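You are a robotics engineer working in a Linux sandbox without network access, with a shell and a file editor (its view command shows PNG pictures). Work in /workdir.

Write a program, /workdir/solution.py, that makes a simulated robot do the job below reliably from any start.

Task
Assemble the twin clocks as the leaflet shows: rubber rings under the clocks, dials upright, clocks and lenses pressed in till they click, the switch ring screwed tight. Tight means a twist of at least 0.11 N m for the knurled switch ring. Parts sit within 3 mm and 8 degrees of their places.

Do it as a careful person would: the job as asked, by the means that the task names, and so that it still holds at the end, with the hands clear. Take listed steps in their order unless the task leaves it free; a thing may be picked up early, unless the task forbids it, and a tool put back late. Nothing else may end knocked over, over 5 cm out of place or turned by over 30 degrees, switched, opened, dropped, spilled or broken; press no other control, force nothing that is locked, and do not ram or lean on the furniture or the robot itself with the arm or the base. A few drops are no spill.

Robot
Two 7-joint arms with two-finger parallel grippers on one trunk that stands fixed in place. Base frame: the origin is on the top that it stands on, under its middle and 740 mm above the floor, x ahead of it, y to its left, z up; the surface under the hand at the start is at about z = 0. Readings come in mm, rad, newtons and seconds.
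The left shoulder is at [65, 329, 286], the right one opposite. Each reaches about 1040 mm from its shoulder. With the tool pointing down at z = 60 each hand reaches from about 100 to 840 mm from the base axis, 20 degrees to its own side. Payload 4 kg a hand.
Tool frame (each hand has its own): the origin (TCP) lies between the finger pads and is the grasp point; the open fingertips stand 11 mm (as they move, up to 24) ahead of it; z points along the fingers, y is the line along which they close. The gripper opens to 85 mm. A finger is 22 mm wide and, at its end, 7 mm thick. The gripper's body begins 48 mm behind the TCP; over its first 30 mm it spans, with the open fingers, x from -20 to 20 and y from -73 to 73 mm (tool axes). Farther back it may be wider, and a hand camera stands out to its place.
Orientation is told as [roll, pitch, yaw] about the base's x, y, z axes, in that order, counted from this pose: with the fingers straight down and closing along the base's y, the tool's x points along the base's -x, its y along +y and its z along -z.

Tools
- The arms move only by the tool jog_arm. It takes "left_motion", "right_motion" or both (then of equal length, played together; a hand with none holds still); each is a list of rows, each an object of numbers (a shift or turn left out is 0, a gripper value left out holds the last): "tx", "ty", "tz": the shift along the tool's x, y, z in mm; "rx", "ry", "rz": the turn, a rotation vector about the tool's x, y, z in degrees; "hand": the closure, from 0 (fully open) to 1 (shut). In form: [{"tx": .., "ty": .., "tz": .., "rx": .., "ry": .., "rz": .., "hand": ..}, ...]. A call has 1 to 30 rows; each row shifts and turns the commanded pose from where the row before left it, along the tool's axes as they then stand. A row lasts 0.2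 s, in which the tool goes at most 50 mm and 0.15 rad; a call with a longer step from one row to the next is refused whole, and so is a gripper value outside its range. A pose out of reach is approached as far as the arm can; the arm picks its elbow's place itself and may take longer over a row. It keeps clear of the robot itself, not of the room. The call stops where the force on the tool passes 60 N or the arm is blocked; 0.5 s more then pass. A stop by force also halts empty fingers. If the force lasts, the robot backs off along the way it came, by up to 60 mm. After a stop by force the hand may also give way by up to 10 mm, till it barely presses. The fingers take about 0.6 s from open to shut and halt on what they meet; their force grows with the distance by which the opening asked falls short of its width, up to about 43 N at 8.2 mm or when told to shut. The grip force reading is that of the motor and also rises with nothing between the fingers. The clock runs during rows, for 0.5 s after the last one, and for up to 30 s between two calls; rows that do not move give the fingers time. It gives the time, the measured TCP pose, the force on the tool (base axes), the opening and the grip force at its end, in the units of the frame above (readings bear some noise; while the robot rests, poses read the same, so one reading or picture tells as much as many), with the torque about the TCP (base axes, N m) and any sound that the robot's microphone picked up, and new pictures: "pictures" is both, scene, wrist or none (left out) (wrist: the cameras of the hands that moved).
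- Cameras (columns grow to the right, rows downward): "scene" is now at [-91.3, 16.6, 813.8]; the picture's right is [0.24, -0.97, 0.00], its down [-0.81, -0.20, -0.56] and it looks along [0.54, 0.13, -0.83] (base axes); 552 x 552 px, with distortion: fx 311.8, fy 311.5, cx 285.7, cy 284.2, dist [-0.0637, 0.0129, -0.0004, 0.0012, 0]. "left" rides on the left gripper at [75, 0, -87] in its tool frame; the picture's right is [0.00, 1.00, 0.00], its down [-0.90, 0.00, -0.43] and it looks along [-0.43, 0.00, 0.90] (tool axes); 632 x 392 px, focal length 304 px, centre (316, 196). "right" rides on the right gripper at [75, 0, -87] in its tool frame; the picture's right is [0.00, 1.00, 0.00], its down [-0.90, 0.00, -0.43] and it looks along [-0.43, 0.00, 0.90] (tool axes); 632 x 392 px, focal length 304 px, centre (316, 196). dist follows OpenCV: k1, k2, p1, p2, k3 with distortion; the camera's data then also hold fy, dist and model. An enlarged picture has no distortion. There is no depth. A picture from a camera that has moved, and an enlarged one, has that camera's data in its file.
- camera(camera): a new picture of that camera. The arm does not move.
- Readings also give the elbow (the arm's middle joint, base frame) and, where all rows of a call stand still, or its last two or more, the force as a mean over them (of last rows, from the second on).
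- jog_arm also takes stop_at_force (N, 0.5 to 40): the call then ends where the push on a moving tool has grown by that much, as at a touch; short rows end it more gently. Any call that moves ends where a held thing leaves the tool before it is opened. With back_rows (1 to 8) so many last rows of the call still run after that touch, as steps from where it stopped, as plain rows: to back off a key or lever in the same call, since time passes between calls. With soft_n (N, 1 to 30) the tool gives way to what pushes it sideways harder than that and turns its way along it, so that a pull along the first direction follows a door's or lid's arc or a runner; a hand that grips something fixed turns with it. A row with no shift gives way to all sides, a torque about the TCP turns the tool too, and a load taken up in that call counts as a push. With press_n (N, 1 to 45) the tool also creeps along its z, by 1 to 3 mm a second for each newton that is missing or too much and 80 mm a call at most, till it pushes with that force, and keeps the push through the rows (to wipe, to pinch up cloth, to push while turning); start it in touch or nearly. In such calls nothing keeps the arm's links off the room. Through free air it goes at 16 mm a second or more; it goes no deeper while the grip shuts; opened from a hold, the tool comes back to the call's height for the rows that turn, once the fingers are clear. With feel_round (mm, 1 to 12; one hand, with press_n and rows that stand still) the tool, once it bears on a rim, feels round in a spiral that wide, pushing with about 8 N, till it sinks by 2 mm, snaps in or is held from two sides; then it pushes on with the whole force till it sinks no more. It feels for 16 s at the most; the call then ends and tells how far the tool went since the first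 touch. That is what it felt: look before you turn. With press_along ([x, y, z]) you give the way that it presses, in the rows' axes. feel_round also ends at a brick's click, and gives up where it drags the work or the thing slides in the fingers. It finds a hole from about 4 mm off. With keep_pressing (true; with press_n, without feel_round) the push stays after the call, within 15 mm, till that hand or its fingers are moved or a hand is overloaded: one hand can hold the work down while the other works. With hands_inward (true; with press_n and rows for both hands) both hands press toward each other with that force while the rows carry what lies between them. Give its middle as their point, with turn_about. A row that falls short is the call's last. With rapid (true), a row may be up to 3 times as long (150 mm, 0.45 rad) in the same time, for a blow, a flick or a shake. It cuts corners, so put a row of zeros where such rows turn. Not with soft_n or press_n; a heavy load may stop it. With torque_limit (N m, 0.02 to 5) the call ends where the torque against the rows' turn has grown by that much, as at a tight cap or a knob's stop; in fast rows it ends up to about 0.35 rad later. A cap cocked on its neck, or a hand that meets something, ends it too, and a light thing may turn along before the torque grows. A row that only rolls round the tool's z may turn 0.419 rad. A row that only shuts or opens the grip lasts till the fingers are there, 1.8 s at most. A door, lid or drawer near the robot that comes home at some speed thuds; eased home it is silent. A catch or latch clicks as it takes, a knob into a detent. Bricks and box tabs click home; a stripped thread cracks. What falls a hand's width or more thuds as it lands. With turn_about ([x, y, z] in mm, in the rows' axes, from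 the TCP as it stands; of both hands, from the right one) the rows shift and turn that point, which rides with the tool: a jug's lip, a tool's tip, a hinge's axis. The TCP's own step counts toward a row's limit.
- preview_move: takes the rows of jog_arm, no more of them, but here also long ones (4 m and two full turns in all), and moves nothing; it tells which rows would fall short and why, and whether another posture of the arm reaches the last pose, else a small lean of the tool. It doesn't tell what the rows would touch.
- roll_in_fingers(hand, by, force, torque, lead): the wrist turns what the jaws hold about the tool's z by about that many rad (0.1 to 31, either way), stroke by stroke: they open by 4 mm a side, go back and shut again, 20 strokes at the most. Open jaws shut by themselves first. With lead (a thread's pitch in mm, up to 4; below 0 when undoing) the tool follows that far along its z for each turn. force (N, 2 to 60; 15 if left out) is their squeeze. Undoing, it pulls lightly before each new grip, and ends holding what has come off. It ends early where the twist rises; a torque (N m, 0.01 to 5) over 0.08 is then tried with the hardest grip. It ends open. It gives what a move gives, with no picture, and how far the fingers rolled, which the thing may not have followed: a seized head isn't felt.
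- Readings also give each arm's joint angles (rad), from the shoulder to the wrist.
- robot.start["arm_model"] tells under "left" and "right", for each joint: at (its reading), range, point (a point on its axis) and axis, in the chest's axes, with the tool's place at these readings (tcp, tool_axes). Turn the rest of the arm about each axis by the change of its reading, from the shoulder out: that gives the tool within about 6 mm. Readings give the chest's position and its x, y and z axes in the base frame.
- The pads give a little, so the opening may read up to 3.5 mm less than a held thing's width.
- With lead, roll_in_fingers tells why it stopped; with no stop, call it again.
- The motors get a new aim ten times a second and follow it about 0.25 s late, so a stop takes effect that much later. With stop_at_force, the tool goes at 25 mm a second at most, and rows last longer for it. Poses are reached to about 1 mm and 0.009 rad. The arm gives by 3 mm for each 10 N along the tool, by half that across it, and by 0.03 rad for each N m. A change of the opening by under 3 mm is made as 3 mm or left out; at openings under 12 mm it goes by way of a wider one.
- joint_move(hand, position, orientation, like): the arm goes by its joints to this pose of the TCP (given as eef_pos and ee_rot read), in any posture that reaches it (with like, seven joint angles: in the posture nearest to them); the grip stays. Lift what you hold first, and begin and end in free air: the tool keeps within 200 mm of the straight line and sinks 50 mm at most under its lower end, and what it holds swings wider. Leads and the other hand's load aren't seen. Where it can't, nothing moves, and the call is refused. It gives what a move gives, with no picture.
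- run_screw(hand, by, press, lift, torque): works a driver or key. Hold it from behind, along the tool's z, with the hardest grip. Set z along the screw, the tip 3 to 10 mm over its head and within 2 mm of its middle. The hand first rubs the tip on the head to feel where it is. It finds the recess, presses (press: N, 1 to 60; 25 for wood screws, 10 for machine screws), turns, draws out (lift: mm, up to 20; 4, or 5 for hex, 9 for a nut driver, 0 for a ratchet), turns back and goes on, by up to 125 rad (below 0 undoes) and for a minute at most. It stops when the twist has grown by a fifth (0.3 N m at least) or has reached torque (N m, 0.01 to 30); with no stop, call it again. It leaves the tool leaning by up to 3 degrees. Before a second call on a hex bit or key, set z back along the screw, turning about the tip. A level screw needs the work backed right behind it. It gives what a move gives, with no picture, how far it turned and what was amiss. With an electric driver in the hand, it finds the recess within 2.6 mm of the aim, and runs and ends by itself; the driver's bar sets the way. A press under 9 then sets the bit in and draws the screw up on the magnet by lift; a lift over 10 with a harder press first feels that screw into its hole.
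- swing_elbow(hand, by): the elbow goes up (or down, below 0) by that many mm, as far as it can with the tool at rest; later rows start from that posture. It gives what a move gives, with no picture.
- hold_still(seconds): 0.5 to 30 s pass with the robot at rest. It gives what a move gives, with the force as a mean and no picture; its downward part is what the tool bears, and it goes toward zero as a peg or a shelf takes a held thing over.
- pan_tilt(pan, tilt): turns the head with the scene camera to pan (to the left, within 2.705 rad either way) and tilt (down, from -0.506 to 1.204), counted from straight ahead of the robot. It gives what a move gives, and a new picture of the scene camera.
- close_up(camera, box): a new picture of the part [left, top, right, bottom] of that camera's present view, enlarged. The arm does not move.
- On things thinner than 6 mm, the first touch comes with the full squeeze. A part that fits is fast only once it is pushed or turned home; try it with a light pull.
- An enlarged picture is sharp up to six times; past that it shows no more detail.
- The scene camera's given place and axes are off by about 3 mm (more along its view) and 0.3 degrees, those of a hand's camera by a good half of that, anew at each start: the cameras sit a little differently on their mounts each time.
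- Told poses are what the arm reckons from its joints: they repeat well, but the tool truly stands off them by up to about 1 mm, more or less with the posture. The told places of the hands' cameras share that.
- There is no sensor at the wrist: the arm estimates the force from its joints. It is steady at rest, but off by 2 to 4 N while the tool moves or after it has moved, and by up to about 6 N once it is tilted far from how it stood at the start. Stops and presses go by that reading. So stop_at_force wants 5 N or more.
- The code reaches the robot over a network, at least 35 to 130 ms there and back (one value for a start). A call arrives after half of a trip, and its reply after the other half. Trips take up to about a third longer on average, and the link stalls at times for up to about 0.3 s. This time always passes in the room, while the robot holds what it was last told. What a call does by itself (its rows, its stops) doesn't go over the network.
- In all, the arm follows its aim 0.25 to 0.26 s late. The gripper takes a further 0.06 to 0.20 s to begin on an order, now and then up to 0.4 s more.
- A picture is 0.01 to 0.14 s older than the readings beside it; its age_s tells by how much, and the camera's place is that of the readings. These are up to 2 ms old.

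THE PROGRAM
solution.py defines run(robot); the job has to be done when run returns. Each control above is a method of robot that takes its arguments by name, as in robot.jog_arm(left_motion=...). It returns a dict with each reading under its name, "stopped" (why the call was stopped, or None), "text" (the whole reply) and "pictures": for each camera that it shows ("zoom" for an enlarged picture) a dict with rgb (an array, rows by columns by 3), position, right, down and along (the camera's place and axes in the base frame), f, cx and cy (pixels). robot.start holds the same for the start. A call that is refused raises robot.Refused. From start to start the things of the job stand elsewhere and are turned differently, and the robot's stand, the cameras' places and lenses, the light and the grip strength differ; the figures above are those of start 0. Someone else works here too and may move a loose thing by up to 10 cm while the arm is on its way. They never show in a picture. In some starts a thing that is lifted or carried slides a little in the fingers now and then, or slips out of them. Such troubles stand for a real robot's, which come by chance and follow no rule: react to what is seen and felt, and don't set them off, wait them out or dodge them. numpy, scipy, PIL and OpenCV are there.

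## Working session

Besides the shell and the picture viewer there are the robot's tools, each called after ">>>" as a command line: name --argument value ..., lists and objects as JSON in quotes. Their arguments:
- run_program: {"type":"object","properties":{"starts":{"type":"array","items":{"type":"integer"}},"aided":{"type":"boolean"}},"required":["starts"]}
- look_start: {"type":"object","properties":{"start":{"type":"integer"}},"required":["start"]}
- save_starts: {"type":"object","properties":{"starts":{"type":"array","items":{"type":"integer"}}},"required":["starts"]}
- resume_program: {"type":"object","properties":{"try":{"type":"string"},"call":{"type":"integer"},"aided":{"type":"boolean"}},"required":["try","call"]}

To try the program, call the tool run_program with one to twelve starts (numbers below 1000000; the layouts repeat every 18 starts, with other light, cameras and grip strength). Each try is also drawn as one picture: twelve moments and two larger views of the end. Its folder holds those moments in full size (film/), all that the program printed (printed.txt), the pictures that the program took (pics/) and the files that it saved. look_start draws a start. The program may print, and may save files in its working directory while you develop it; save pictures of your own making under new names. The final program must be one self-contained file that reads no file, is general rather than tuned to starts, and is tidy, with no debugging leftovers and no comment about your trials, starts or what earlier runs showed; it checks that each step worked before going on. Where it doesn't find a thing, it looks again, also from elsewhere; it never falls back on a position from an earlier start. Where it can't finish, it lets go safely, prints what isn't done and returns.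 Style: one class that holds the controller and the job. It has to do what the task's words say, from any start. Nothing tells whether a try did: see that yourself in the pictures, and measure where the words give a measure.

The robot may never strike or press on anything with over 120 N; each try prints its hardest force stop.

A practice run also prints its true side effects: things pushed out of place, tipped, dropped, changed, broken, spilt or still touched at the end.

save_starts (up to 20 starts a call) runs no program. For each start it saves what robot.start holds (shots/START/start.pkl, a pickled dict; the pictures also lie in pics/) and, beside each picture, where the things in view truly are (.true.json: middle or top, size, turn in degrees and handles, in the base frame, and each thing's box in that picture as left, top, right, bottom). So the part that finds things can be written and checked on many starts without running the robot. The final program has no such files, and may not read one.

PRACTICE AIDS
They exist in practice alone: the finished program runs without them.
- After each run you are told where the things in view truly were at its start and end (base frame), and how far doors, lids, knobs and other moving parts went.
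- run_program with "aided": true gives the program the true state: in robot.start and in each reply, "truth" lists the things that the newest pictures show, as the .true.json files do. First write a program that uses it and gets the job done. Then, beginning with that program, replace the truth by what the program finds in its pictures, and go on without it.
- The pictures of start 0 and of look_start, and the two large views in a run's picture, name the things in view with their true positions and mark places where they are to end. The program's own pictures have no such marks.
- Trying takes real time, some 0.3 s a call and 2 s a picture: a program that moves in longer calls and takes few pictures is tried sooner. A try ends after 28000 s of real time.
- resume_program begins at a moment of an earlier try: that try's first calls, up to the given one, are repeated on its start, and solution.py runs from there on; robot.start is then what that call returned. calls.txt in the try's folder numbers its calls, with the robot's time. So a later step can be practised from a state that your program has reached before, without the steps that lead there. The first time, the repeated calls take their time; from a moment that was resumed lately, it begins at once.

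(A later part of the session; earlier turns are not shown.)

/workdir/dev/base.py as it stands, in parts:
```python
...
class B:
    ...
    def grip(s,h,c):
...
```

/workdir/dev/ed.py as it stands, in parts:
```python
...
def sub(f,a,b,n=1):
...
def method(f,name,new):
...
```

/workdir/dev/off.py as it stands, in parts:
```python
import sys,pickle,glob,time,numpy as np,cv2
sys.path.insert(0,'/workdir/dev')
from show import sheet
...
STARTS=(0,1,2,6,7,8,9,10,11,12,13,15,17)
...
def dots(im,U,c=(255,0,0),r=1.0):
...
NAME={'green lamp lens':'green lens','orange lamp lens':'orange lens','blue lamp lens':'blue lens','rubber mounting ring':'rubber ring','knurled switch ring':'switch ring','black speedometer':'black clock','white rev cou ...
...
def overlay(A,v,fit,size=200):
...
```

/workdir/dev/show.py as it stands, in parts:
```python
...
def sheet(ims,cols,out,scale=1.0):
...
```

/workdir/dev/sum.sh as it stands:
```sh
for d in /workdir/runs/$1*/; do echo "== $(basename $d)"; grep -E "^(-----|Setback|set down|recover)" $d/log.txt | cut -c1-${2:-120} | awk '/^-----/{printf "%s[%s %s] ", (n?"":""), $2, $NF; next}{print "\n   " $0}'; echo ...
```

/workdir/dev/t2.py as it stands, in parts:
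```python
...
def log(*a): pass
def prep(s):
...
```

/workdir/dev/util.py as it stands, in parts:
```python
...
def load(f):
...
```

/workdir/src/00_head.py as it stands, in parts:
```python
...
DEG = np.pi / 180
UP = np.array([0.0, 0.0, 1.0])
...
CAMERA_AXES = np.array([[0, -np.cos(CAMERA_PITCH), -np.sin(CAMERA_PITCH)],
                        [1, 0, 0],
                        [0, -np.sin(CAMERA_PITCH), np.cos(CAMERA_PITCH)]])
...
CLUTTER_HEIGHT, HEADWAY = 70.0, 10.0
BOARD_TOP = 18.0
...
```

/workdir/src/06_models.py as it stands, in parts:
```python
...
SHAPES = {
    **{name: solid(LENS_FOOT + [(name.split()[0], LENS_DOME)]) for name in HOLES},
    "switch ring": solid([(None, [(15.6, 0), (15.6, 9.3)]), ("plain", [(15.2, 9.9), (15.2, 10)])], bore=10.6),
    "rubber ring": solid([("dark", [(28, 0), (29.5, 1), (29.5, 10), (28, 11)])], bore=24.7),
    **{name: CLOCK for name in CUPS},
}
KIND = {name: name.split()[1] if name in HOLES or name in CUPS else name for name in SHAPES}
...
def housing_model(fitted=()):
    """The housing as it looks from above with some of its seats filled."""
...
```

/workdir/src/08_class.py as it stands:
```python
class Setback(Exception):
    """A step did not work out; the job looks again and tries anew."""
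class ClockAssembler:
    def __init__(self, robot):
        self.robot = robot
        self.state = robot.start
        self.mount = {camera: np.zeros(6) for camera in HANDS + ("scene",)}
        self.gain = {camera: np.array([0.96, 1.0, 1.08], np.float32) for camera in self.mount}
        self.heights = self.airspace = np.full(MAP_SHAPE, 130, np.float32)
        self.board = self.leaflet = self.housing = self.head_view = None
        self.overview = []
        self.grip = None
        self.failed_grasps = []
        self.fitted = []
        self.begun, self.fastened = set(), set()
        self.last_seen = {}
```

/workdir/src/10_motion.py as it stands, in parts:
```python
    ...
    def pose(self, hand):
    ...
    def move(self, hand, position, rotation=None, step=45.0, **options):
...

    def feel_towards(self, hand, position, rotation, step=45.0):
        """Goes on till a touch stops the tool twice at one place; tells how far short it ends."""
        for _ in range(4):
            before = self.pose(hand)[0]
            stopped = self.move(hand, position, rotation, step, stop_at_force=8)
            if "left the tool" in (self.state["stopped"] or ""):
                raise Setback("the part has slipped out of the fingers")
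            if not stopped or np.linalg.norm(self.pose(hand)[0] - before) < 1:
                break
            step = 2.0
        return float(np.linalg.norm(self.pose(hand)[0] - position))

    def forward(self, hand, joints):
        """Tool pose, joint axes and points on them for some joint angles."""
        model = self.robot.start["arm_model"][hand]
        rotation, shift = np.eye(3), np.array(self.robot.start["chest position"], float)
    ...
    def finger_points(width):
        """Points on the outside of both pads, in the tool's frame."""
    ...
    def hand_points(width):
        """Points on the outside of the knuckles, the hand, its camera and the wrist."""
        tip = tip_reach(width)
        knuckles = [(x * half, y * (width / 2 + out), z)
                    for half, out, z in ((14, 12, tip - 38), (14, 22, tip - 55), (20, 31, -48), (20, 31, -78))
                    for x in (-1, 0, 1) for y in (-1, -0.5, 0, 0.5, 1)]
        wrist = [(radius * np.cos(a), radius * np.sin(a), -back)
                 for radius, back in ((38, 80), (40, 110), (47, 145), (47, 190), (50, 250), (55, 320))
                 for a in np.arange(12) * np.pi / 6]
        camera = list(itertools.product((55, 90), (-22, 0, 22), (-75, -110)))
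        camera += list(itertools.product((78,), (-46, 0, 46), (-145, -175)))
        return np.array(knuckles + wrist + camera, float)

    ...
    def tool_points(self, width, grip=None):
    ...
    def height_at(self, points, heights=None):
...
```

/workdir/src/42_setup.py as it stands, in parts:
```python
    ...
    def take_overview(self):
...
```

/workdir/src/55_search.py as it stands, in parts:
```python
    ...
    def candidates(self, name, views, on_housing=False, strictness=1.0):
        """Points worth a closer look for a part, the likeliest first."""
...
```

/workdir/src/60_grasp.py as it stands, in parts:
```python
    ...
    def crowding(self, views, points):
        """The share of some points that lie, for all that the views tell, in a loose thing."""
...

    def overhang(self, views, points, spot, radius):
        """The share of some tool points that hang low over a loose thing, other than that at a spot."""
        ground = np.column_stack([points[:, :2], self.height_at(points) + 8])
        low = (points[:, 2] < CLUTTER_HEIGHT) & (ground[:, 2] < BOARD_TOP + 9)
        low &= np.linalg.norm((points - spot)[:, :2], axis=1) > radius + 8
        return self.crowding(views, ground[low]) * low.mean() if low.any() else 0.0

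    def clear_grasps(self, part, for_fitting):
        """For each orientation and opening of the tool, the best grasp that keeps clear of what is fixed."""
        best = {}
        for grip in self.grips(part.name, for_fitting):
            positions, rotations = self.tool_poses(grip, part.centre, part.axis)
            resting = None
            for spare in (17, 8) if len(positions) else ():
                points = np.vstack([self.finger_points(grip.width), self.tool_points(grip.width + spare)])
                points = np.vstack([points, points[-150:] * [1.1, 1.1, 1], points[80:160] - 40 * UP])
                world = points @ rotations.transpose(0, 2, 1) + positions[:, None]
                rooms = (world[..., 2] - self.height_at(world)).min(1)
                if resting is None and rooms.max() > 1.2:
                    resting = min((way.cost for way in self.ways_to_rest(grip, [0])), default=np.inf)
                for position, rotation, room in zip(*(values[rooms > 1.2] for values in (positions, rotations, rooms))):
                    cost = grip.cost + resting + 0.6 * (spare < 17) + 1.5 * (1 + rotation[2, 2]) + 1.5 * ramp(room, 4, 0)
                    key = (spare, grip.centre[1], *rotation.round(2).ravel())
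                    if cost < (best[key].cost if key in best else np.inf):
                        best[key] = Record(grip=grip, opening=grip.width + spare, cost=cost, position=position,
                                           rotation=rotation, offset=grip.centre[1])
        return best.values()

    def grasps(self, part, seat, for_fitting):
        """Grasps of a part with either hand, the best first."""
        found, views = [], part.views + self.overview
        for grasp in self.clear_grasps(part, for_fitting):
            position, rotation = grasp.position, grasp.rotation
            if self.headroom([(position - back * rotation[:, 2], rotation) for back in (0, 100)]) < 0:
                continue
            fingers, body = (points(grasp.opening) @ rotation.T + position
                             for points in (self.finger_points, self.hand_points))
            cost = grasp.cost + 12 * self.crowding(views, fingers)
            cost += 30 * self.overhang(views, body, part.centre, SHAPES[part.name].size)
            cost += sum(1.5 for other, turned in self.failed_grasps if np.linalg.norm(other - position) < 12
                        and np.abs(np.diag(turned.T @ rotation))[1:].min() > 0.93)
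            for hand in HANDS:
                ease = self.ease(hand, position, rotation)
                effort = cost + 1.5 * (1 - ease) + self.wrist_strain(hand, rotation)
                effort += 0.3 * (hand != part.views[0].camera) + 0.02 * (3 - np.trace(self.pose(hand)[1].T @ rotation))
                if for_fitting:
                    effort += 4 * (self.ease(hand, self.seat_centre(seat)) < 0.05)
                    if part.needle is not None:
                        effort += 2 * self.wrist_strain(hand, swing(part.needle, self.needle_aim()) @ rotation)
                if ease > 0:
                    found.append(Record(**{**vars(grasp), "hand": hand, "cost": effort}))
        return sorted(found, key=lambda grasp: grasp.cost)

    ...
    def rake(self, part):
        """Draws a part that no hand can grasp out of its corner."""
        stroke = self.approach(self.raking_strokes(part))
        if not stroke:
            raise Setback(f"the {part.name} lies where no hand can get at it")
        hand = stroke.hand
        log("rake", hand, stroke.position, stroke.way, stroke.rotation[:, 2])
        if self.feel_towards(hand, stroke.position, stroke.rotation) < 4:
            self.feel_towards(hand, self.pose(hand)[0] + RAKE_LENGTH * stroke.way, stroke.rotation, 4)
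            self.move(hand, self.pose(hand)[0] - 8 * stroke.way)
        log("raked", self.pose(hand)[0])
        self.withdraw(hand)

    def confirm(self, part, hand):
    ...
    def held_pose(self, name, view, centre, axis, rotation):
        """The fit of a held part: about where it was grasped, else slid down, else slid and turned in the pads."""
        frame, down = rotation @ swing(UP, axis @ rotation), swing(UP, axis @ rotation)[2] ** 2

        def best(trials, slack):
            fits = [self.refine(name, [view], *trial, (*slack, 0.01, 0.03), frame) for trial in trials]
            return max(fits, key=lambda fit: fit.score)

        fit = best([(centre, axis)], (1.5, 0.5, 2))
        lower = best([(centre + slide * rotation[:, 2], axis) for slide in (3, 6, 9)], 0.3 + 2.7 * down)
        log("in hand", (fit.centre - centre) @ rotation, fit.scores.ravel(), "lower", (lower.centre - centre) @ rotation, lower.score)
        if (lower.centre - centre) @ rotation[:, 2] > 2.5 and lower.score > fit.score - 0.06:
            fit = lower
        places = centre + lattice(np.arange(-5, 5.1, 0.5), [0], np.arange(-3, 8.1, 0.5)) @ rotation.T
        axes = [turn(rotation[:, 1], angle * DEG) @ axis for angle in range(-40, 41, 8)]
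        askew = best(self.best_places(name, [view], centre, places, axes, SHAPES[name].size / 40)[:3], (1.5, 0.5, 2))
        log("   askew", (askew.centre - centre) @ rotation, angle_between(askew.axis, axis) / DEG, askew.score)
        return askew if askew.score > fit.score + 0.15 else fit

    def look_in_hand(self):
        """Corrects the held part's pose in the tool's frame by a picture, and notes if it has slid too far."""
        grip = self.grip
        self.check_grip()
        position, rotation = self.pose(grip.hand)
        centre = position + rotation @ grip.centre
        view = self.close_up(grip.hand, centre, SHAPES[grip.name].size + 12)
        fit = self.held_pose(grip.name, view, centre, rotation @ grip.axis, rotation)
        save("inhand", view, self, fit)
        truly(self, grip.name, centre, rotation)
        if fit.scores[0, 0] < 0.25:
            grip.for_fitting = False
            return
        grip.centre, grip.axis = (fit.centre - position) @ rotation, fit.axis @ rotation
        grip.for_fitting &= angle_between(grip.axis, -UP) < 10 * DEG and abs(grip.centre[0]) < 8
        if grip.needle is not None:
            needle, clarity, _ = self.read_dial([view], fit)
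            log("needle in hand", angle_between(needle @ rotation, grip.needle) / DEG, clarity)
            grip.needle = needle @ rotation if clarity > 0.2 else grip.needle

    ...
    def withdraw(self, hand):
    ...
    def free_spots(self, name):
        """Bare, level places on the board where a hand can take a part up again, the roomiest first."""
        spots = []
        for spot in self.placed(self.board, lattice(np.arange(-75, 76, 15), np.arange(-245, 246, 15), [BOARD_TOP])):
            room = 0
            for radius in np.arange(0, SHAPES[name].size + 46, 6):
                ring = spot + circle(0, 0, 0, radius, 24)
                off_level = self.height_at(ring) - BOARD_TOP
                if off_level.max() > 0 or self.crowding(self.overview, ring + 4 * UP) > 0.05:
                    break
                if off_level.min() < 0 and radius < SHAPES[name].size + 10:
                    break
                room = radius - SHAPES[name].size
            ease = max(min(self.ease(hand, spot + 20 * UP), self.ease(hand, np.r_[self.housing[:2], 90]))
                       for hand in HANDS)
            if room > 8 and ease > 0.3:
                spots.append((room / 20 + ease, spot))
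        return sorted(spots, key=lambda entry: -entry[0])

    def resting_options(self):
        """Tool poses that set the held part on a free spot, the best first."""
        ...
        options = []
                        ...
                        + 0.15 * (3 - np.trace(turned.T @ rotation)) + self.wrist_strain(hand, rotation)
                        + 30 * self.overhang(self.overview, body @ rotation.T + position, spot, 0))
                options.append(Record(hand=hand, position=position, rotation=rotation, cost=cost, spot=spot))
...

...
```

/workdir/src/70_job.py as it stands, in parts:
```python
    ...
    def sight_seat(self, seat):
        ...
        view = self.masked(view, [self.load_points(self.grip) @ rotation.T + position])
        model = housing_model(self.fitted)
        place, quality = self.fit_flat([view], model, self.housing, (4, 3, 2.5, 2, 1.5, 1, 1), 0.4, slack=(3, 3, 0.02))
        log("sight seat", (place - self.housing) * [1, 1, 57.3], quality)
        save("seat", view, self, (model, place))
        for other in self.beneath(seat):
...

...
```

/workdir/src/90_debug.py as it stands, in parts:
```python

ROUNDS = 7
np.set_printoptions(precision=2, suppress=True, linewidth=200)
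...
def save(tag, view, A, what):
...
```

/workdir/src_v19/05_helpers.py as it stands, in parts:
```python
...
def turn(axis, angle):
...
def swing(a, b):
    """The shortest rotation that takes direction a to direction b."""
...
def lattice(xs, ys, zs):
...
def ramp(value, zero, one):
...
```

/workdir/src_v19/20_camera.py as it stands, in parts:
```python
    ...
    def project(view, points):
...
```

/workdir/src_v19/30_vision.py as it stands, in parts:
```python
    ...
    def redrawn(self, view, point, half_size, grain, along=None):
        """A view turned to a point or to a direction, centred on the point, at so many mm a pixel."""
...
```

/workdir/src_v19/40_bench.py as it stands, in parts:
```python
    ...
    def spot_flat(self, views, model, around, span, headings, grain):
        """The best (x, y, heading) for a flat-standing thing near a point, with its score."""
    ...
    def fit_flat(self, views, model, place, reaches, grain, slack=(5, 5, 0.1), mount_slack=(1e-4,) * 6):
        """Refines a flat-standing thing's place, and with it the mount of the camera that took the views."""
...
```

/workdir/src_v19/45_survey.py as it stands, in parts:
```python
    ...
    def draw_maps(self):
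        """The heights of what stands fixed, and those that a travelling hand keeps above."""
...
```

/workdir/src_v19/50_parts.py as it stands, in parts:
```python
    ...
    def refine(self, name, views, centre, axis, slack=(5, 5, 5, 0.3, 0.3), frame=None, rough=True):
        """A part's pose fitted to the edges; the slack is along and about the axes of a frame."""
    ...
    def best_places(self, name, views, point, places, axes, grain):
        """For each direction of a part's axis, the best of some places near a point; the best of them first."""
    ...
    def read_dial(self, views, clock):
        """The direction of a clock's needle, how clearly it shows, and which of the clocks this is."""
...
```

```bash
cd /workdir; sh dev/sum.sh 021; grep -c objection runs/021*/log.txt; grep -c joint_move runs/021*/calls.txt; sed -n '/----- blue/,/----- switch/p' runs/021_start0/log.txt | grep -E "^(exam|grasp|options|set|Setb|   no)" | cut -c1-170
```

```text
== 021_start0
[green 39.3] [orange 75.6] [blue 111.7] 
   set down at [320.33  10.92  18.  ] tool z [ 0.18 -0.3  -0.94] axis [ 0.47 -0.81 -0.34]
[blue 179.8] 
   Setback: the fingers met something on their way to the blue lens 
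[blue 207.8] 
   Setback: the fingers met something on their way to the blue lens 
[blue 234.3] 
   Setback: the fingers met something on their way to the blue lens 
[blue 262.8] 
   Setback: the fingers met something on their way to the blue lens 
[blue 291.3] 
   set down at [245.19 -93.99  18.  ] tool z [-0.17 -0.2  -0.97] axis [ 0.87 -0.5   0.  ]
[blue 327.5] 
   set down at [335.27 -34.1   18.  ] tool z [ 0.27 -0.17 -0.95] axis [ 0. -0.  1.]
[switch 370.1] [rubber 497.5] [rubber 533.0] [black 563.1] [white 599.5] 
Not done: blue lens
== 021_start12
[green 43.6] [orange 78.7] [orange 116.5] 
   Setback: the fingers met something on their way to the orange lens 
[orange 157.5] 
   set down at [270.25 240.17  18.  ] tool z [ 0.43  0.75 -0.5 ] axis [0. 0. 1.]
[orange 205.8] [blue 254.9] 
   set down at [285.16 210.13  18.  ] tool z [-0.48  0.13 -0.87] axis [0. 0. 1.]
[blue 295.6] [switch 332.3] 
   Setback: the left arm was stopped on its way: stopped in row 4 (left hand): the held thing left the tool; the commanded 

   recover width 0.0 [ 215.6 -128.5  125.3] []
[switch 360.6] 
   Setback: the left arm was stopped on its way: stopped in row 4 (left hand): the held thing left the tool; the commanded 

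   recover width 0.0 [ 214.1 -130.3  124.2] []
[switch 388.5] [rubber 520.6] 
   Setback: the right arm was stopped on its way: stopped in row 1 (right hand): the held thing left the tool; the commande

   recover width 0.0 [299.9 260.1  64.3] []
[rubber 551.3] [rubber 588.8] 
   Setback: the right arm was stopped on its way: stopped in row 4 (right hand): the held thing left the tool; the commande

   recover width 0.0 [330.  205.7 113.4] []
[rubber 615.1] [black 660.9] [white 697.7] 
The twin clocks are assembled.
== 021_start15
[green 40.5] [orange 82.2] 
   set down at [ 335.95 -134.72   18.  ] tool z [ 0.39 -0.64 -0.66] axis [ 0.47 -0.81 -0.34]
[orange 131.3] 
   set down at [ 246.03 -194.84   18.  ] tool z [-0.46 -0.01 -0.89] axis [ 1. -0.  0.]
[orange 174.9] 
   set down at [ 350.95 -134.7    18.  ] tool z [ 0.33 -0.   -0.94] axis [-0. -0.  1.]
[orange 216.2] 
   set down at [ 246.03 -194.84   18.  ] tool z [-0.75  0.43 -0.5 ] axis [ 0. -0.  1.]
[orange 259.3] [blue 299.2] [switch 337.6] [rubber 468.1] [rubber 511.0] [black 542.2] [white 577.4] 
   set down at [ 366.01 -179.68   18.  ] tool z [ 0.6  -0.6  -0.53] axis [ 0. -0.  1.]
[white 619.2] 
The twin clocks are assembled.
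== 021_start6
[green 42.3] [orange 77.4] [blue 116.6] 
   set down at [296.05 198.46  18.  ] tool z [-0.36  0.35 -0.86] axis [ 0. -0.  1.]
[blue 164.8] [switch 205.1] [rubber 343.2] [rubber 378.4] 
   Setback: the left arm was stopped on its way: stopped in row 4 (left hand): the held thing left the tool; the commanded 

   recover width 0.0 [409.6 190.9 130.1] []
[rubber 401.1] 
   set down at [312.45 242.97  18.  ] tool z [-0.15  0.01 -0.99] axis [0. 0. 1.]
[rubber 437.9] [black 474.1] [white 513.7] 
   set down at [ 314.29 -177.3    18.  ] tool z [ 0.61 -0.61 -0.5 ] axis [-0.  0.  1.]
[white 553.3] 
The twin clocks are assembled.
runs/021_start0/log.txt:24
runs/021_start12/log.txt:54
runs/021_start15/log.txt:3
runs/021_start6/log.txt:11
runs/021_start0/calls.txt:1
runs/021_start12/calls.txt:1
runs/021_start15/calls.txt:0
runs/021_start6/calls.txt:0
examine blue lens [433.57 700.76  11.  ] -> [446.74 680.57  15.31] [ 0.34  0.28 -0.9 ] [ 0.07 -0.34 -0.01 -0.12]
examine blue lens [148.13 379.83  11.  ] -> [149.09 380.29  11.74] [ 0.01  0.01 -1.  ] [0.84 0.04 0.68 0.18 0.73 0.1 ]
options 0 []
options 30 ['r6.1', 'r6.2', 'r6.3', 'r6.5']
grasp right [-6.08  0.   19.75] [-0.77  0.    0.64] tool z [-0.39  0.66 -0.64] x [-0.34  0.54  0.77] 34.6 6.13
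set down at [320.33  10.92  18.  ] tool z [ 0.18 -0.3  -0.94] axis [ 0.47 -0.81 -0.34]
examine blue lens [317.3   12.73  33.  ] -> [314.91  16.88  26.3 ] [ 0.56 -0.77  0.3 ] [0.44 0.32 0.4  0.25 0.56 0.38]
options 0 []
options 28 ['r1.6', 'r1.8', 'l1.9', 'r2.4']
grasp right [-2.17  0.   20.61] [ 0.87  0.   -0.5 ] tool z [-0.13  0.17 -0.98] x [ 0.58 -0.79 -0.21] 34.6 1.62
Setback: the fingers met something on their way to the blue lens 
examine blue lens [314.57  10.93  33.  ] -> [315.59  17.27  27.22] [ 0.51 -0.8   0.31] [0.68 0.39 0.55 0.32 0.73 0.41]
options 0 []
options 27 ['r2.1', 'r2.8', 'r3.1', 'r3.3']
grasp right [-4.75  0.   23.52] [-0.5   0.   -0.87] tool z [-0.35  0.56 -0.75] x [-0.4   0.63  0.67] 34.6 2.11
Setback: the fingers met something on their way to the blue lens 
examine blue lens [315.64  10.95  31.  ] -> [314.43  17.65  29.27] [ 0.51 -0.82  0.24] [0.67 0.38 0.33 0.28 0.63 0.41]
options 0 []
options 30 ['r3.3', 'l3.5', 'r3.8', 'r4.2']
grasp right [-0.17  0.   22.61] [ 0.87  0.   -0.5 ] tool z [-0.15  0.24 -0.96] x [ 0.51 -0.81 -0.28] 34.6 3.31
Setback: the fingers met something on their way to the blue lens 
examine blue lens [314.56  10.93  33.  ] -> [315.53  17.54  27.74] [ 0.49 -0.81  0.32] [0.45 0.46 0.6  0.32 0.74 0.41]
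options 0 []
options 27 ['r3.6', 'r4.4', 'r4.7', 'r4.7']
grasp right [-4.75  0.   23.52] [-0.5   0.   -0.87] tool z [-0.34  0.57 -0.75] x [-0.39  0.64  0.66] 34.6 3.61
Setback: the fingers met something on their way to the blue lens 
examine blue lens [314.56  10.93  33.  ] -> [315.29  17.84  27.72] [ 0.49 -0.83  0.26] [0.59 0.37 0.58 0.3  0.63 0.43]
options 0 []
options 30 ['r4.6', 'r4.6', 'r5.0', 'l5.2']
grasp right [ 6.5   0.   19.36] [-1.  0. -0.] tool z [ 0.13 -0.22 -0.97] x [-0.49  0.83 -0.26] 34.6 4.57
set down at [245.19 -93.99  18.  ] tool z [-0.17 -0.2  -0.97] axis [ 0.87 -0.5   0.  ]
examine blue lens [247.4  -97.72  33.  ] -> [242.37 -95.03  27.89] [ 0.85 -0.52 -0.03] [0.63 0.31 0.71 0.37 0.64 0.31]
options 0 []
options 30 ['l2.7', 'r2.8', 'r2.9', 'r3.1']
grasp left [-0.17  0.   22.61] [ 0.87  0.   -0.5 ] tool z [-0.45  0.28 -0.85] x [ 0.72 -0.44 -0.53] 34.6 2.72
set down at [335.27 -34.1   18.  ] tool z [ 0.27 -0.17 -0.95] axis [ 0. -0.  1.]
```

```bash
cd /workdir && grep -E "^(down|confirm)" runs/021_start0/log.txt | sed -n 4,11p; grep -B8 -A4 "^set down at \[335" runs/021_start0/log.txt | cut -c1-200;  grep -B9 -A9 "^set down at \[ 350" runs/021_start15/log.txt | cut -c1-200; sed -n '/orange lens 78/,/orange lens 205/p' runs/021_start12/log.txt | grep -v objection | cut -c1-160
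```

```text
confirm [ 0.37  0.31 -0.03] [0.67 0.32] 0.0
down [ 6.26 -7.44 43.69] [0.3, -1.1, 1.3]
confirm [-0.18  0.14 -0.01] [0.69 0.39] 0.01
down [ 19.74 -31.15  42.43] [0.3, 1.5, 1.6]
confirm [ 0.57 -0.03 -0.  ] [0.58 0.32] 0.03
down [ 6.57 -9.4  42.14] [1.1, -0.2, 1.3]
confirm [-0.01 -0.08 -0.01] [0.71 0.42] 0.01
down [ 19.98 -31.1   42.25] [1.9, 1.5, 1.2]
grasp left [-0.17  0.   22.61] [ 0.87  0.   -0.5 ] tool z [-0.45  0.28 -0.85] x [ 0.72 -0.44 -0.53] 34.6 2.72
confirm [ 0.18 -0.15 -0.02] [0.7  0.18] 0.0
closed 17.6 42.9 [0.2, -0.7, -0.6]
width 17.6
width 17.6
in hand [-0.04 -0.01 -0.06] [0.21 0.23] lower [-0.03 -0.01  2.95] 0.18
   askew [-4.19  0.03  7.37] 40.01 0.89
   TRUE [-0.29 -1.46 -1.07] tilt 90 yaw -122.0
set down at [335.27 -34.1   18.  ] tool z [ 0.27 -0.17 -0.95] axis [ 0. -0.  1.]
width 17.6
landed [ 0.23 -0.32  0.69]
----- switch ring 370.1
survey [1.5  0.26 0.  ] 0.86
options 30 ['l2.9', 'r3.0', 'r3.1', 'l3.7']
grasp left [-0.17  0.   22.61] [ 0.87  0.   -0.5 ] tool z [-0.52  0.01 -0.85] x [ 0.85 -0.01 -0.52] 34.6 2.94
confirm [-0.01  0.04 -0.  ] [0.43 0.36] 0.05
closed 17.7 34.5 [-0.2, 1.7, -0.2]
width 17.7
width 17.7
in hand [-0.43 -0.07 -0.16] [0.3  0.32] lower [0.36 0.01 3.51] 0.3
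   askew [-2.93 -0.07  6.87] 40.09 0.8
   TRUE [-0.8   0.95 -1.26] tilt 90 yaw -91.0
set down at [ 350.95 -134.7    18.  ] tool z [ 0.33 -0.   -0.94] axis [-0. -0.  1.]
width 17.7
landed [-0.    0.09 -0.2 ]
----- orange lens 216.2
survey [0.18 0.14 0.  ] 0.9
examine orange lens [ 359.52 -136.16   33.  ] -> [ 354.69 -135.     28.21] [0.94 0.01 0.33] [0.35 0.36 0.7  0.38 0.62 0.31]
options 0 []
options 30 ['r1.5', 'l1.8', 'r1.8', 'r1.9']
grasp right [-2.17  0.   20.61] [ 0.87  0.   -0.5 ] tool z [-0.18 -0.   -0.98] x [ 0.98  0.01 -0.18] 34.6 1.48
confirm [-0.02 -0.16 -0.  ] [0.71 0.42] 0.03
----- orange lens 78.7
survey [-0.19  0.23 -0.  ] 0.9
   no route right [-117.33  275.33  149.2 ] [ 0.  0. -1.] [0.42 0.91 0.  ] from [159.7 194.4 154.7]
   no route right [-120.36  330.67  127.44] [ 0.35  0.13 -0.93] [0.87 0.32 0.37] from [159.7 194.4 154.7]
   no route right [-73.66 337.76 149.2 ] [ 0.  0. -1.] [-0.42 -0.91  0.  ] from [159.7 194.4 154.7]
examine orange lens [ 43.63 263.77  15.  ] -> [ 41.71 269.82   9.72] [ 0.86 -0.51  0.01] [0.54 0.31 0.6  0.19]
options 0 []
options 1 ['r7.5']
options 24 ['r-3.3', 'r-3.1', 'r-2.6', 'r-2.6']
rake right [ 20.2  268.49  29.7 ] [ 0.87 -0.5   0.  ] [-0.29  0.5  -0.82]
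raked [ 65.6 242.5  29.3]
----- orange lens 116.5
survey [-0.2   0.22 -0.  ] 0.9
examine orange lens [ 84.9  237.45  15.  ] -> [ 83.66 243.09   9.83] [ 0.61 -0.8  -0.03] [0.35 0.21 0.67 0.38 0.74 0.28]
options 0 []
options 16 ['r2.6', 'r2.7', 'r2.8', 'l3.9']
grasp right [-4.75  0.   21.52] [-0.5   0.   -0.87] tool z [-0.53  0.7  -0.48] x [-0.29  0.38  0.88] 34.6 2.58
confirm [ 0.03  0.26 -0.02] [0.67 0.3 ] 0.09
down [ 75.4  -98.18  65.7 ] [1.0, -1.9, -1.1]
Setback: the fingers met something on their way to the orange lens 
----- orange lens 157.5
survey [-0.2   0.27 -0.  ] 0.9
examine orange lens [ 84.87 237.3   15.  ] -> [ 83.57 243.17   9.19] [ 0.6  -0.8   0.01] [0.54 0.28 0.59 0.33 0.68 0.31]
options 0 []
options 15 ['r2.6', 'r2.8', 'l3.9', 'r4.0']
grasp right [-0.17  0.   22.61] [ 0.87  0.   -0.5 ] tool z [-0.3   0.39 -0.87] x [ 0.52 -0.69 -0.49] 34.6 2.56
confirm [0.07 0.07 0.  ] [0.59 0.26] 0.11
closed 17.6 30.1 [1.1, -2.4, 0.4]
width 17.6
width 17.6
in hand [-0.26 -0.06 -0.09] [0.5 0.4] lower [-0.37 -0.    2.46] 0.62
   askew [ 0.26 -0.11 -0.22] 7.97 0.91
   TRUE [-0.44 -0.07  0.19] tilt 90 yaw -143.0
set down at [270.25 240.17  18.  ] tool z [ 0.43  0.75 -0.5 ] axis [0. 0. 1.]
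width 17.2
landed [ 0.18 -0.39  0.02]
----- orange lens 205.8
```

```bash
cd /workdir && ls runs/021_start0/*confirm* | sed -n 3,9p | xargs -n1 basename | tr '\n' ' '; python dev/ov.py 021 start0/011,start0/012,start0/013,start0/014,start0/015,start0/016,start0/017,start0/018,start0/019,start0/020,start15/010,start15/011 230
```

```text
011_confirm.pkl 013_confirm.pkl 014_confirm.pkl 015_confirm.pkl 016_confirm.pkl 017_confirm.pkl 019_confirm.pkl 
```

View /workdir/v/a.png

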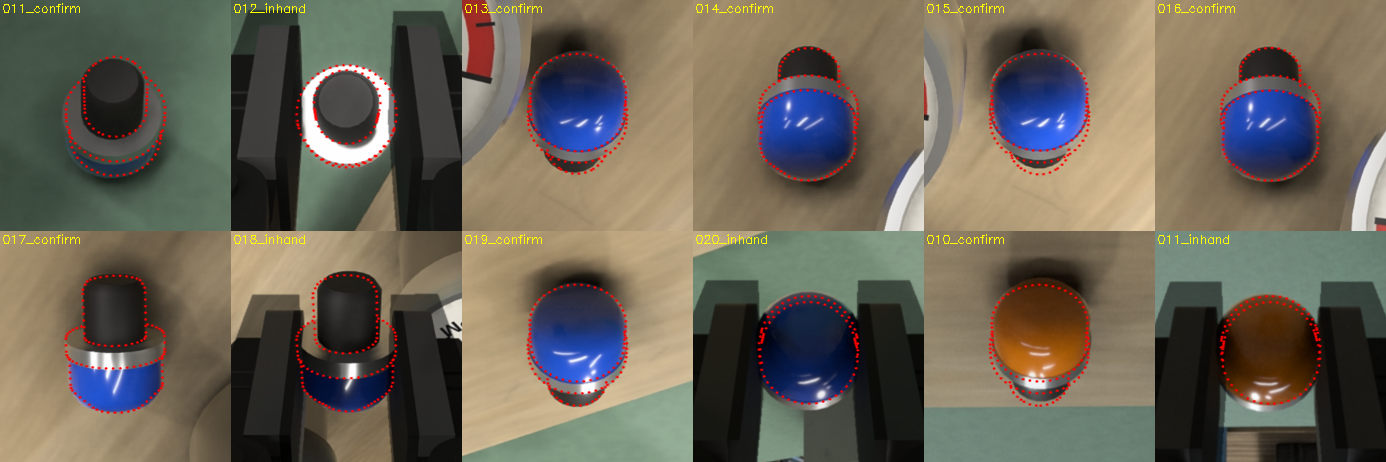

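```bash
cd /workdir && for s in 15 6; do tail -12 runs/021_start$s/log.txt | grep -v objec | cut -c1-200; done; grep -h "^dial error" runs/0[12][189]*/log.txt | tr '\n' ' '; grep -B3 "sits? blue" runs/021_start15/log.txt | cut -c1-220; cat > dev/t3.py <<'E'
from off import *
A=ClockAssembler(Fake); ims=[]
for f in ('runs/021_start0/020_inhand.pkl','runs/021_start15/011_inhand.pkl'):
    v,w=pickle.load(open(f,'rb')); R=v.told[1]@CAMERA_AXES.T
    c=w.centre-R@np.array([-4.19,0,7.37] if 'start0' in f else [-2.93,0,6.87]); ax=R@np.array([.87,0,-.5])
    places = c + lattice(np.arange(-5, 5.1, 0.5), [0], np.arange(-3, 8.1, 0.5)) @ R.T
    for a in (-40,-24,-8,0,8,24,40):
        t=A.best_places(w.name,[v],c,places,[turn(R[:,1],a*DEG)@ax],.37)[0]
        g=A.refine(w.name,[v],*t,(1.5,.5,2,.01,.03),R@swing(UP,ax@R)); print(a,(g.centre-c)@R,g.scores,end='; ')
        ims.append(overlay(A,v,g,200))
    print()
sheet(ims,7,'v/a.png',1)
E
python dev/t3.py
```

```text
beneath [[0.75 0.46]]
width 55.9
in hand [-0.23  0.19 -0.48] [0.57 0.51] lower [-0.06  0.13 -0.6 ] 1.07
   askew [-0.7   0.22  0.11] 0.18 1.08
   TRUE [-0.19  0.25 -0.1 ] tilt 0 yaw -90.0
needle in hand 0.03 1.31
width 55.9
enter foot 86.18 85.5 [  0.    -0.06 -19.88] [-1.0, -2.2, -1.5] []
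press 28 {} [369.8   0.1 127.2] [  0.    -0.29 -20.  ] [-5.3, -7.5, 25.1] ['heard: snap']
pressed foot 71.78 71.0
sits? white clock [ 0.21 -0.22  0.07] 0.85 [0.77 0.53 0.68 0.53]
dial error 3.34 1.25
beneath [[0.78 0.51]]
width 55.5
in hand [-0.04  0.4  -0.38] [0.55 0.49] lower [-0.2   0.15  1.81] 1.01
   askew [-4.08  1.52  7.33] 0.81 1.0
   TRUE [0.97 0.85 0.3 ] tilt 0 yaw 70.0
needle in hand 0.5 1.17
width 55.5
enter foot 85.09 85.5 [  0.57  -0.29 150.4 ] [-0.1, -1.2, -2.9] []
press 28 {} [258.8  96.9 124.8] [  0.4    0.   150.57] [-5.8, 2.9, 27.9] ['heard: snap']
pressed foot 69.49 71.0
sits? white clock [-0.   -0.39  0.07] 0.73 [0.61 0.47 0.79 0.51]
dial error 0.02 0.86
dial error 1.24 0.77 dial error 0.59 0.55 dial error 0.07 0.9 dial error 0.09 0.77 dial error 0.06 1.03 dial error 0.21 0.86 dial error 0.28 0.92 dial error 0.05 0.87 dial error 0.26 0.65 dial error 0.53 0.94 dial error 0.49 1.0 dial error 3.34 1.25 dial error 1.09 1.04 dial error 0.02 0.86 enter foot 71.88 72.3 [ -0.23   0.17 -71.73] [1.1, -1.9, 0.2] []
press 25 {} [303.2  14.3 102.1] [  0.     0.11 -71.68] [-3.2, -7.2, 25.6] ['heard: snap']
pressed foot 66.18 67.0
sits? blue lens [-0.13  0.12  2.2 ] 0.65 [0.85 0.52 0.74 0.51]
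-40 [-4.05  0.02  0.12] [[0.21 0.15]]; -24 [-3.69  0.02  2.37] [[0.28 0.17]]; -8 [-1.46  0.02 -0.71] [[0.32 0.26]]; 0 [-0.25  0.02 -2.46] [[0.42 0.29]]; 8 [-4.57 -0.01  3.81] [[0.42 0.36]]; 24 [ 0.57  0.05 -0.01] [[0.35 0.28]]; 40 [ 2.96  0.05 -2.21] [[0.38 0.28]]; 
-40 [-4.42  0.07  2.66] [[0.21 0.15]]; -24 [-3.58 -0.12  3.13] [[0.36 0.19]]; -8 [-3.69 -0.04  4.49] [[0.37 0.26]]; 0 [-2.85 -0.06  3.26] [[0.33 0.28]]; 8 [-2.37 -0.21  3.42] [[0.39 0.27]]; 24 [-5.56  0.05  7.68] [[0.21 0.34]]; 40 [-2.91 -0.03  6.91] [[0.4  0.33]]; 
```

View /workdir/v/a.png

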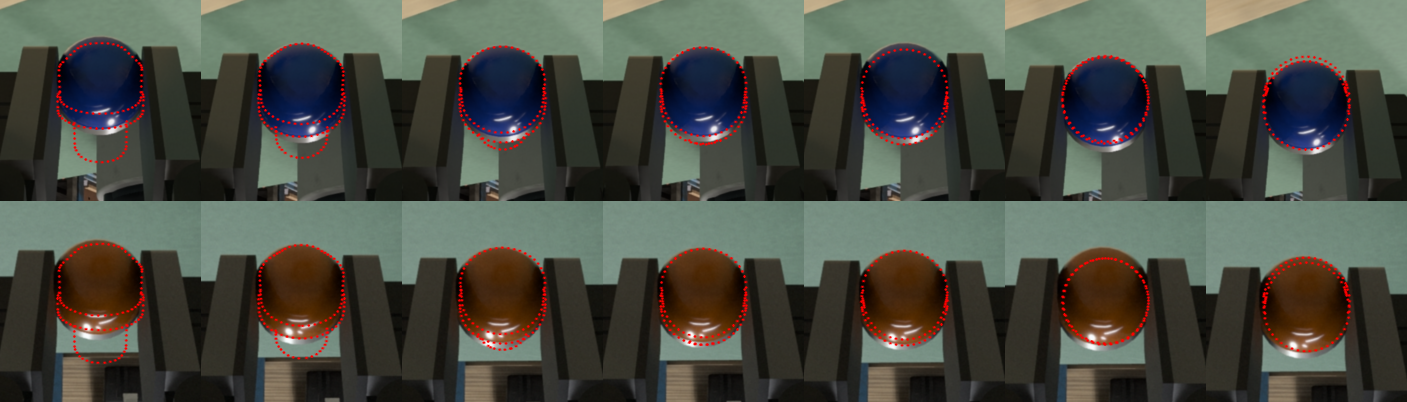

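```bash
cd /workdir && sed -n '/white clock 553/,$p' runs/021_start6/log.txt | grep -E "^(survey|dial|sight|spot)" ; ls runs/021_start6/*.pkl | tail -4; cat > dev/t3.py <<'E'
from off import *
A=ClockAssembler(Fake); ims=[]
for s in (6,15):
  for f in sorted(glob.glob(f'runs/021_start{s}/*.pkl'))[-3:]:
    v,w=pickle.load(open(f,'rb'))
    nd,cl,who=A.read_dial([v],w); print(f,(np.arctan2(nd[1],nd[0])/DEG-225)%360,cl)
    hub=w.centre+23.5*w.axis
    t=A.redrawn(v,hub,30,0.2,-UP)
    ims.append(dots(t.image,A.project(t,hub+np.arange(0,24,2)[:,None]*nd),c=(0,200,0)))
sheet(ims,3,'v/a.png',1)
E
python dev/t3.py
```

```text
survey [-0.61 -0.78 -0.01] 0.45
spot housing [289.02  36.5    2.83] 1.75
dial -99.54 1.05 white clock
sight seat [0.28 0.44 0.12] 0.6
dial error 0.02 0.86
runs/021_start6/044_seat.pkl
runs/021_start6/045_inhand.pkl
runs/021_start6/046_inspect.pkl
runs/021_start6/047_inspect.pkl
runs/021_start6/045_inhand.pkl 70.36016174792712 1.1358333239277858
runs/021_start6/046_inspect.pkl 70.76403178062355 0.7049795494774598
runs/021_start6/047_inspect.pkl 70.99292484023351 0.8443236047435742
runs/021_start15/048_inhand.pkl 269.74718115759254 1.279676368691954
runs/021_start15/049_inspect.pkl 273.910969922862 1.2241385147247754
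runs/021_start15/050_inspect.pkl 273.84691906787975 1.0445524223513354
```

View /workdir/v/a.png

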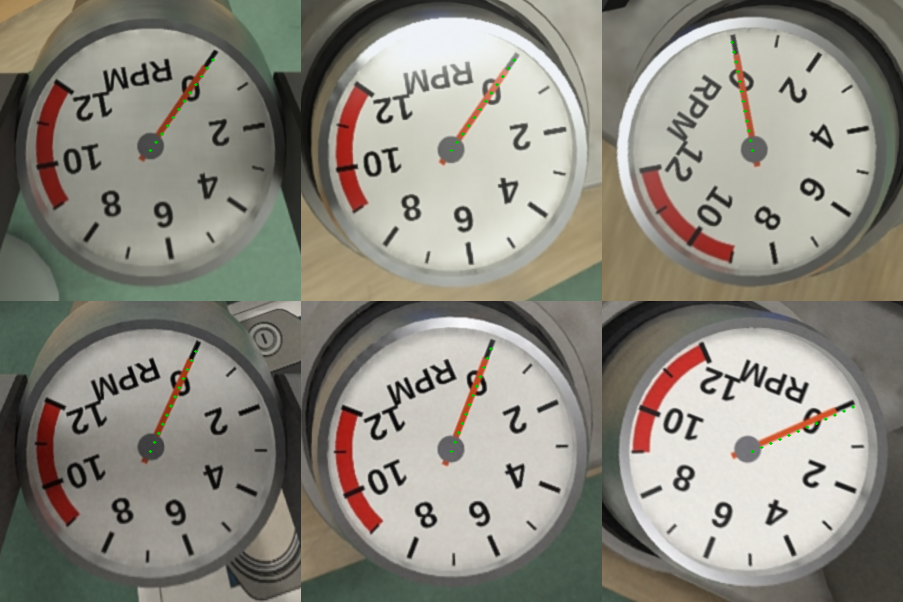

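```bash
cd /workdir && cat > /tmp/e4.py <<'E'
import sys; sys.path.insert(0,'/workdir/dev')
from ed import *
sub('90_debug.py','ROUNDS = 7','ROUNDS = 12')
sub('08_class.py','self.overview = []','self.overview, self.bulky = [], []')
method('42_setup.py','survey','''
    def track_housing(self, views, span, turns, reaches, grain):
        """The housing's place and how well it fits: about where it was, unless it fits clearly better elsewhere."""
        model = housing_model(self.fitted)
        stayed = self.fit_flat(views, model, self.housing, reaches, grain, slack=(3, 3, 0.02))
        if stayed[1] > 0.8:
            return stayed
        place, _ = self.spot_flat(views, model, self.housing, span, self.housing[2] + turns, 3 * grain)
        moved = self.fit_flat(views, model, place, (reaches[0] * 1.5, *reaches), grain)
        log("track", stayed[0] - self.housing, stayed[1], moved[0] - self.housing, moved[1])
        return moved if moved[1] > stayed[1] + 0.08 else stayed

    def survey(self):
        """A fresh look over the bench, which notes the loose clocks and a housing that has been moved."""
        self.take_overview()
        place, quality = self.track_housing(self.overview, 120, np.arange(-48, 49, 4) * DEG, (5, 4, 3, 2, 1.5), 0.8)
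        log("survey", place - self.housing, quality)
        if quality > 0.35 and np.abs((place - self.housing) * [1, 1, 80]).max() > 4:
            self.housing = place
        self.draw_maps()
        self.bulky = self.candidates("white clock", self.overview)
''')
sub('70_job.py','''        model = housing_model(self.fitted)
        place, quality = self.fit_flat([view], model, self.housing, (4, 3, 2.5, 2, 1.5, 1, 1), 0.4, slack=(3, 3, 0.02))
''','''        place, quality = self.track_housing([view], 15, np.arange(-9, 10, 1.5) * DEG, (4, 3, 2.5, 2, 1.5, 1, 1), 0.4)
''')
sub('70_job.py','save("seat", view, self, (model, place))','save("seat", view, self, (housing_model(self.fitted), place))')
sub('70_job.py','''            self.withdraw(hand)
            raise Setback(f"the {seat.label} does not go in")''','''            self.grip.for_fitting = False
            raise Setback(f"the {seat.label} does not go in")''')
method('10_motion.py','feel_towards','''
    def feel_towards(self, hand, position, rotation, step=45.0):
        """Goes on till a touch stops the tool twice at one place; tells how far short it ends."""
        touched = None
        for force in (8, 10, 10, 10):
            stopped = self.move(hand, position, rotation, step, stop_at_force=force)
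            here = self.pose(hand)[0]
            if stopped: log("   touch", here - position, self.state[hand + "_contact_force"], self.state["stopped"][:150])
            if "left the tool" in (self.state["stopped"] or ""):
                raise Setback("the part has slipped out of the fingers")
            if not stopped or touched is not None and np.linalg.norm(here - touched) < 1:
                break
            touched, step = here, 2.0
        return float(np.linalg.norm(here - position))
''')
sub('10_motion.py','''                 for radius, back in ((38, 80), (40, 110), (47, 145), (47, 190), (50, 250), (55, 320))
                 for a in np.arange(12) * np.pi / 6]''','''                 for back in range(80, 330, 24) for radius in [np.interp(back, (80, 145, 320), (38, 47, 55))]
                 for a in np.arange(12) * np.pi / 6]''')
sub('60_grasp.py','''                points = np.vstack([self.finger_points(grip.width), self.tool_points(grip.width + spare)])
                points = np.vstack([points, points[-150:] * [1.1, 1.1, 1], points[80:160] - 40 * UP])
''','''                fingers, body = self.finger_points(grip.width + spare), self.hand_points(grip.width + spare)
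                points = np.vstack([self.finger_points(grip.width), fingers, fingers - 40 * UP, body * [1.1, 1.1, 1]])
''')
method('60_grasp.py','overhang','''
    def overhang(self, views, points, spot, radius):
        """A cost for tool points that reach into a loose clock or hang low over any thing but that at a spot."""
        cost = 0.0
        for clock in self.bulky:
            if np.linalg.norm((clock - spot)[:2]) > 22:
                distances = np.linalg.norm((points - clock)[points[:, 2] < clock[2] + 20, :2], axis=1)
                cost = max(cost, 6 * ramp(distances.min(initial=99), 42, 30))
        ground = np.column_stack([points[:, :2], self.height_at(points) + 8])
        low = (points[:, 2] < CLUTTER_HEIGHT) & (ground[:, 2] < BOARD_TOP + 9)
        low &= np.linalg.norm((points - spot)[:, :2], axis=1) > radius + 25
        return cost + (40 * self.crowding(views, ground[low]) * low.mean() if low.any() else 0)
''')
sub('60_grasp.py','cost += 30 * self.overhang(views, body, part.centre, SHAPES[part.name].size)','cost += self.overhang(views, np.vstack([fingers, body]), part.centre, SHAPES[part.name].size)')
sub('60_grasp.py','+ 30 * self.overhang(self.overview, body @ rotation.T + position, spot, 0))','+ self.overhang(self.overview, points @ rotation.T + position, spot, 0))')
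sub('60_grasp.py','''                room = radius - SHAPES[name].size
''','''                room = radius - SHAPES[name].size
            room = min([room] + [np.linalg.norm((clock - spot)[:2]) - 45 - SHAPES[name].size for clock in self.bulky])
''')
sub('60_grasp.py','''        places = centre + lattice(np.arange(-5, 5.1, 0.5), [0], np.arange(-3, 8.1, 0.5)) @ rotation.T
''','''        if KIND[name] == "lens":
            return fit
        places = centre + lattice(np.arange(-5, 5.1, 0.5), [0], np.arange(-3, 8.1, 0.5)) @ rotation.T
''')
sub('60_grasp.py','''        if fit.scores[0, 0] < 0.25:
            grip.for_fitting = False
            return
''','''        if fit.scores[0, 0] < 0.25 or not grip.for_fitting and KIND[grip.name] == "lens":
            grip.for_fitting = False
            return
''')
E
python /tmp/e4.py; sh build.sh; cat runs/021*/log.txt | grep objection | sed -E 's/.*objection (\w+).*\(row [0-9]+: ([^;]*);.*; (.{20}).*/\1 \2 | \3/' | sed -E 's/\(1 is at the shoulder\)//' | cut -c1-100| sort | uniq -c | sort -rn | head; awk '$2=="r"' runs/021_start0/joints.txt | grep -E "\[ 3[45][0-9]\. -5[56]" | cut -c1-130 | head -20;  awk '$2=="l"' runs/021_start12/joints.txt | grep -E "\[3[45][0-9]\. 5[56]" | cut -c1-130 | head -12; cat > dev/t3.py <<'E'
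from t2 import *
for s in STARTS:
    A,D=prep(s); B=A.candidates('white clock',A.overview); T=[np.array(t['centre']) for t in D['truth'] if NAME.get(t['name'],'').endswith('clock')]
    print(s,[ [round(np.linalg.norm((b-t)[:2])) for t in T] for b in B])
E
python dev/t3.py
```

```text
     22 right the arm would meet the robot's body | another posture of t
     14 left joint 1 at its end  | another posture of t
     10 left joint 1, 7 at its end  | another posture of t
      8 right joint 7 at its end  | another posture of t
      7 right the arm would meet the robot's body | it does with the too
      7 right the arm would meet the other arm | it does with the too
      5 right joint 4, 7 at its end  | another posture of t
      4 right joint 7 at its end  | it does with the too
      3 right the arm would meet the other arm | another posture of t
      3 right joint 5, 7 at its end  | another posture of t
6.7 r 14 [ 350. -560.  181.] [-0. -0. -1.] -70 [-0.17  0.34  0.65  1.97 -0.25  0.92  2.87] [ 199. -360.  682.]
39.3 r 16 [ 351. -562.  180.] [ 0. -0. -1.] -70 [-0.84  0.32 -0.21  1.94  0.08  0.89  2.51] [ 142. -431.  686.]
80.4 r 16 [ 350. -559.  184.] [-0.   -0.01 -1.  ] -70 [-0.76  0.3  -0.12  1.94  0.06  0.9   2.53] [ 146. -419.  688.]
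183.5 r 14 [ 349. -561.  179.] [ 0.    0.01 -1.  ] -70 [-0.91  0.33 -0.29  1.94  0.11  0.9   2.49] [ 137. -438.  685.]
212.8 r 21 [ 353. -560.  182.] [-0.   -0.01 -1.  ] -69 [-0.96  0.34 -0.38  1.93  0.16  0.91  2.43] [ 133. -444.  684.]
238.1 r 12 [ 348. -560.  177.] [-0.  0. -1.] -70 [-1.41  0.52 -1.04  1.93  0.53  1.    2.05] [  84. -534.  653.]
267.8 r 22 [ 350. -560.  181.] [-0.  0. -1.] -70 [-1.15  0.38 -0.62  1.93  0.27  0.93  2.32] [ 116. -471.  678.]
295.1 r 12 [ 349. -560.  181.] [ 0.  0. -1.] -70 [-1.49  0.6  -1.21  1.93  0.65  1.07  1.92] [  69. -564.  636.]
331.2 r 11 [ 352. -559.  181.] [ 0. -0. -1.] -70 [-1.45  0.56 -1.14  1.92  0.6   1.04  1.98] [  78. -548.  645.]
502.6 r 19 [ 351. -560.  179.] [ 0.  0. -1.] -70 [-1.44  0.55 -1.1   1.92  0.57  1.03  2.  ] [  79. -545.  647.]
603.6 r 16 [ 349. -559.  182.] [ 0.  0. -1.] -70 [-1.5   0.62 -1.25  1.93  0.67  1.09  1.9 ] [  66. -570.  631.]
640.4 r 16 [ 347. -559.  177.] [-0.  0. -1.] -70 [-1.49  0.61 -1.21  1.93  0.66  1.07  1.91] [  69. -568.  633.]
3.9 l 10 [351. 559. 180.] [-0. -0. -1.] 70 [ 0.06  0.42  0.99  1.97 -0.43  0.98  3.06] [236. 328. 668.]
26.9 l 14 [351. 559. 182.] [ 0.  0. -1.] 70 [ 1.54 -0.65  1.79  1.98  0.72  1.11  1.86] [ 66. 579. 625.]
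365.3 l 16 [350. 560. 181.] [-0.  0. -1.] 70 [ 0.07  0.42  1.    1.97 -0.42  0.97  3.05] [235. 327. 668.]
392.4 l 16 [350. 560. 179.] [ 0.  0. -1.] 70 [-0.12  0.35  0.73  1.97 -0.29  0.93  2.91] [208. 354. 679.]
526.7 l 23 [348. 560. 180.] [ 0.  0. -1.] 70 [-1.54  0.74 -1.4   1.93  0.8   1.2   1.76] [ 58. 611. 599.]
700.2 l 9 [348. 560. 180.] [-0.01 -0.   -1.  ] 70 [-1.53  0.73 -1.38  1.92  0.78  1.2   1.78] [ 60. 607. 603.]
0 [[106, 14], [8, 106]]
1 [[96, 12], [7, 99], [217, 313]]
2 [[3, 107], [111, 6]]
6 [[197, 3], [3, 200], [218, 294], [279, 293]]
7 [[10, 180], [188, 2]]
8 [[115, 12], [10, 113], [183, 293], [776, 674], [221, 325]]
9 [[4, 129], [117, 13]]
10 [[75, 12], [5, 76], [241, 320]]
11 [[103, 13], [10, 105]]
12 [[116, 12], [5, 118], [725, 627]]
13 [[124, 14], [6, 118], [124, 8], [217, 325], [964, 848]]
15 [[5, 122], [125, 4]]
17 [[85, 14], [3, 78], [12, 79], [86, 12], [238, 315]]
```

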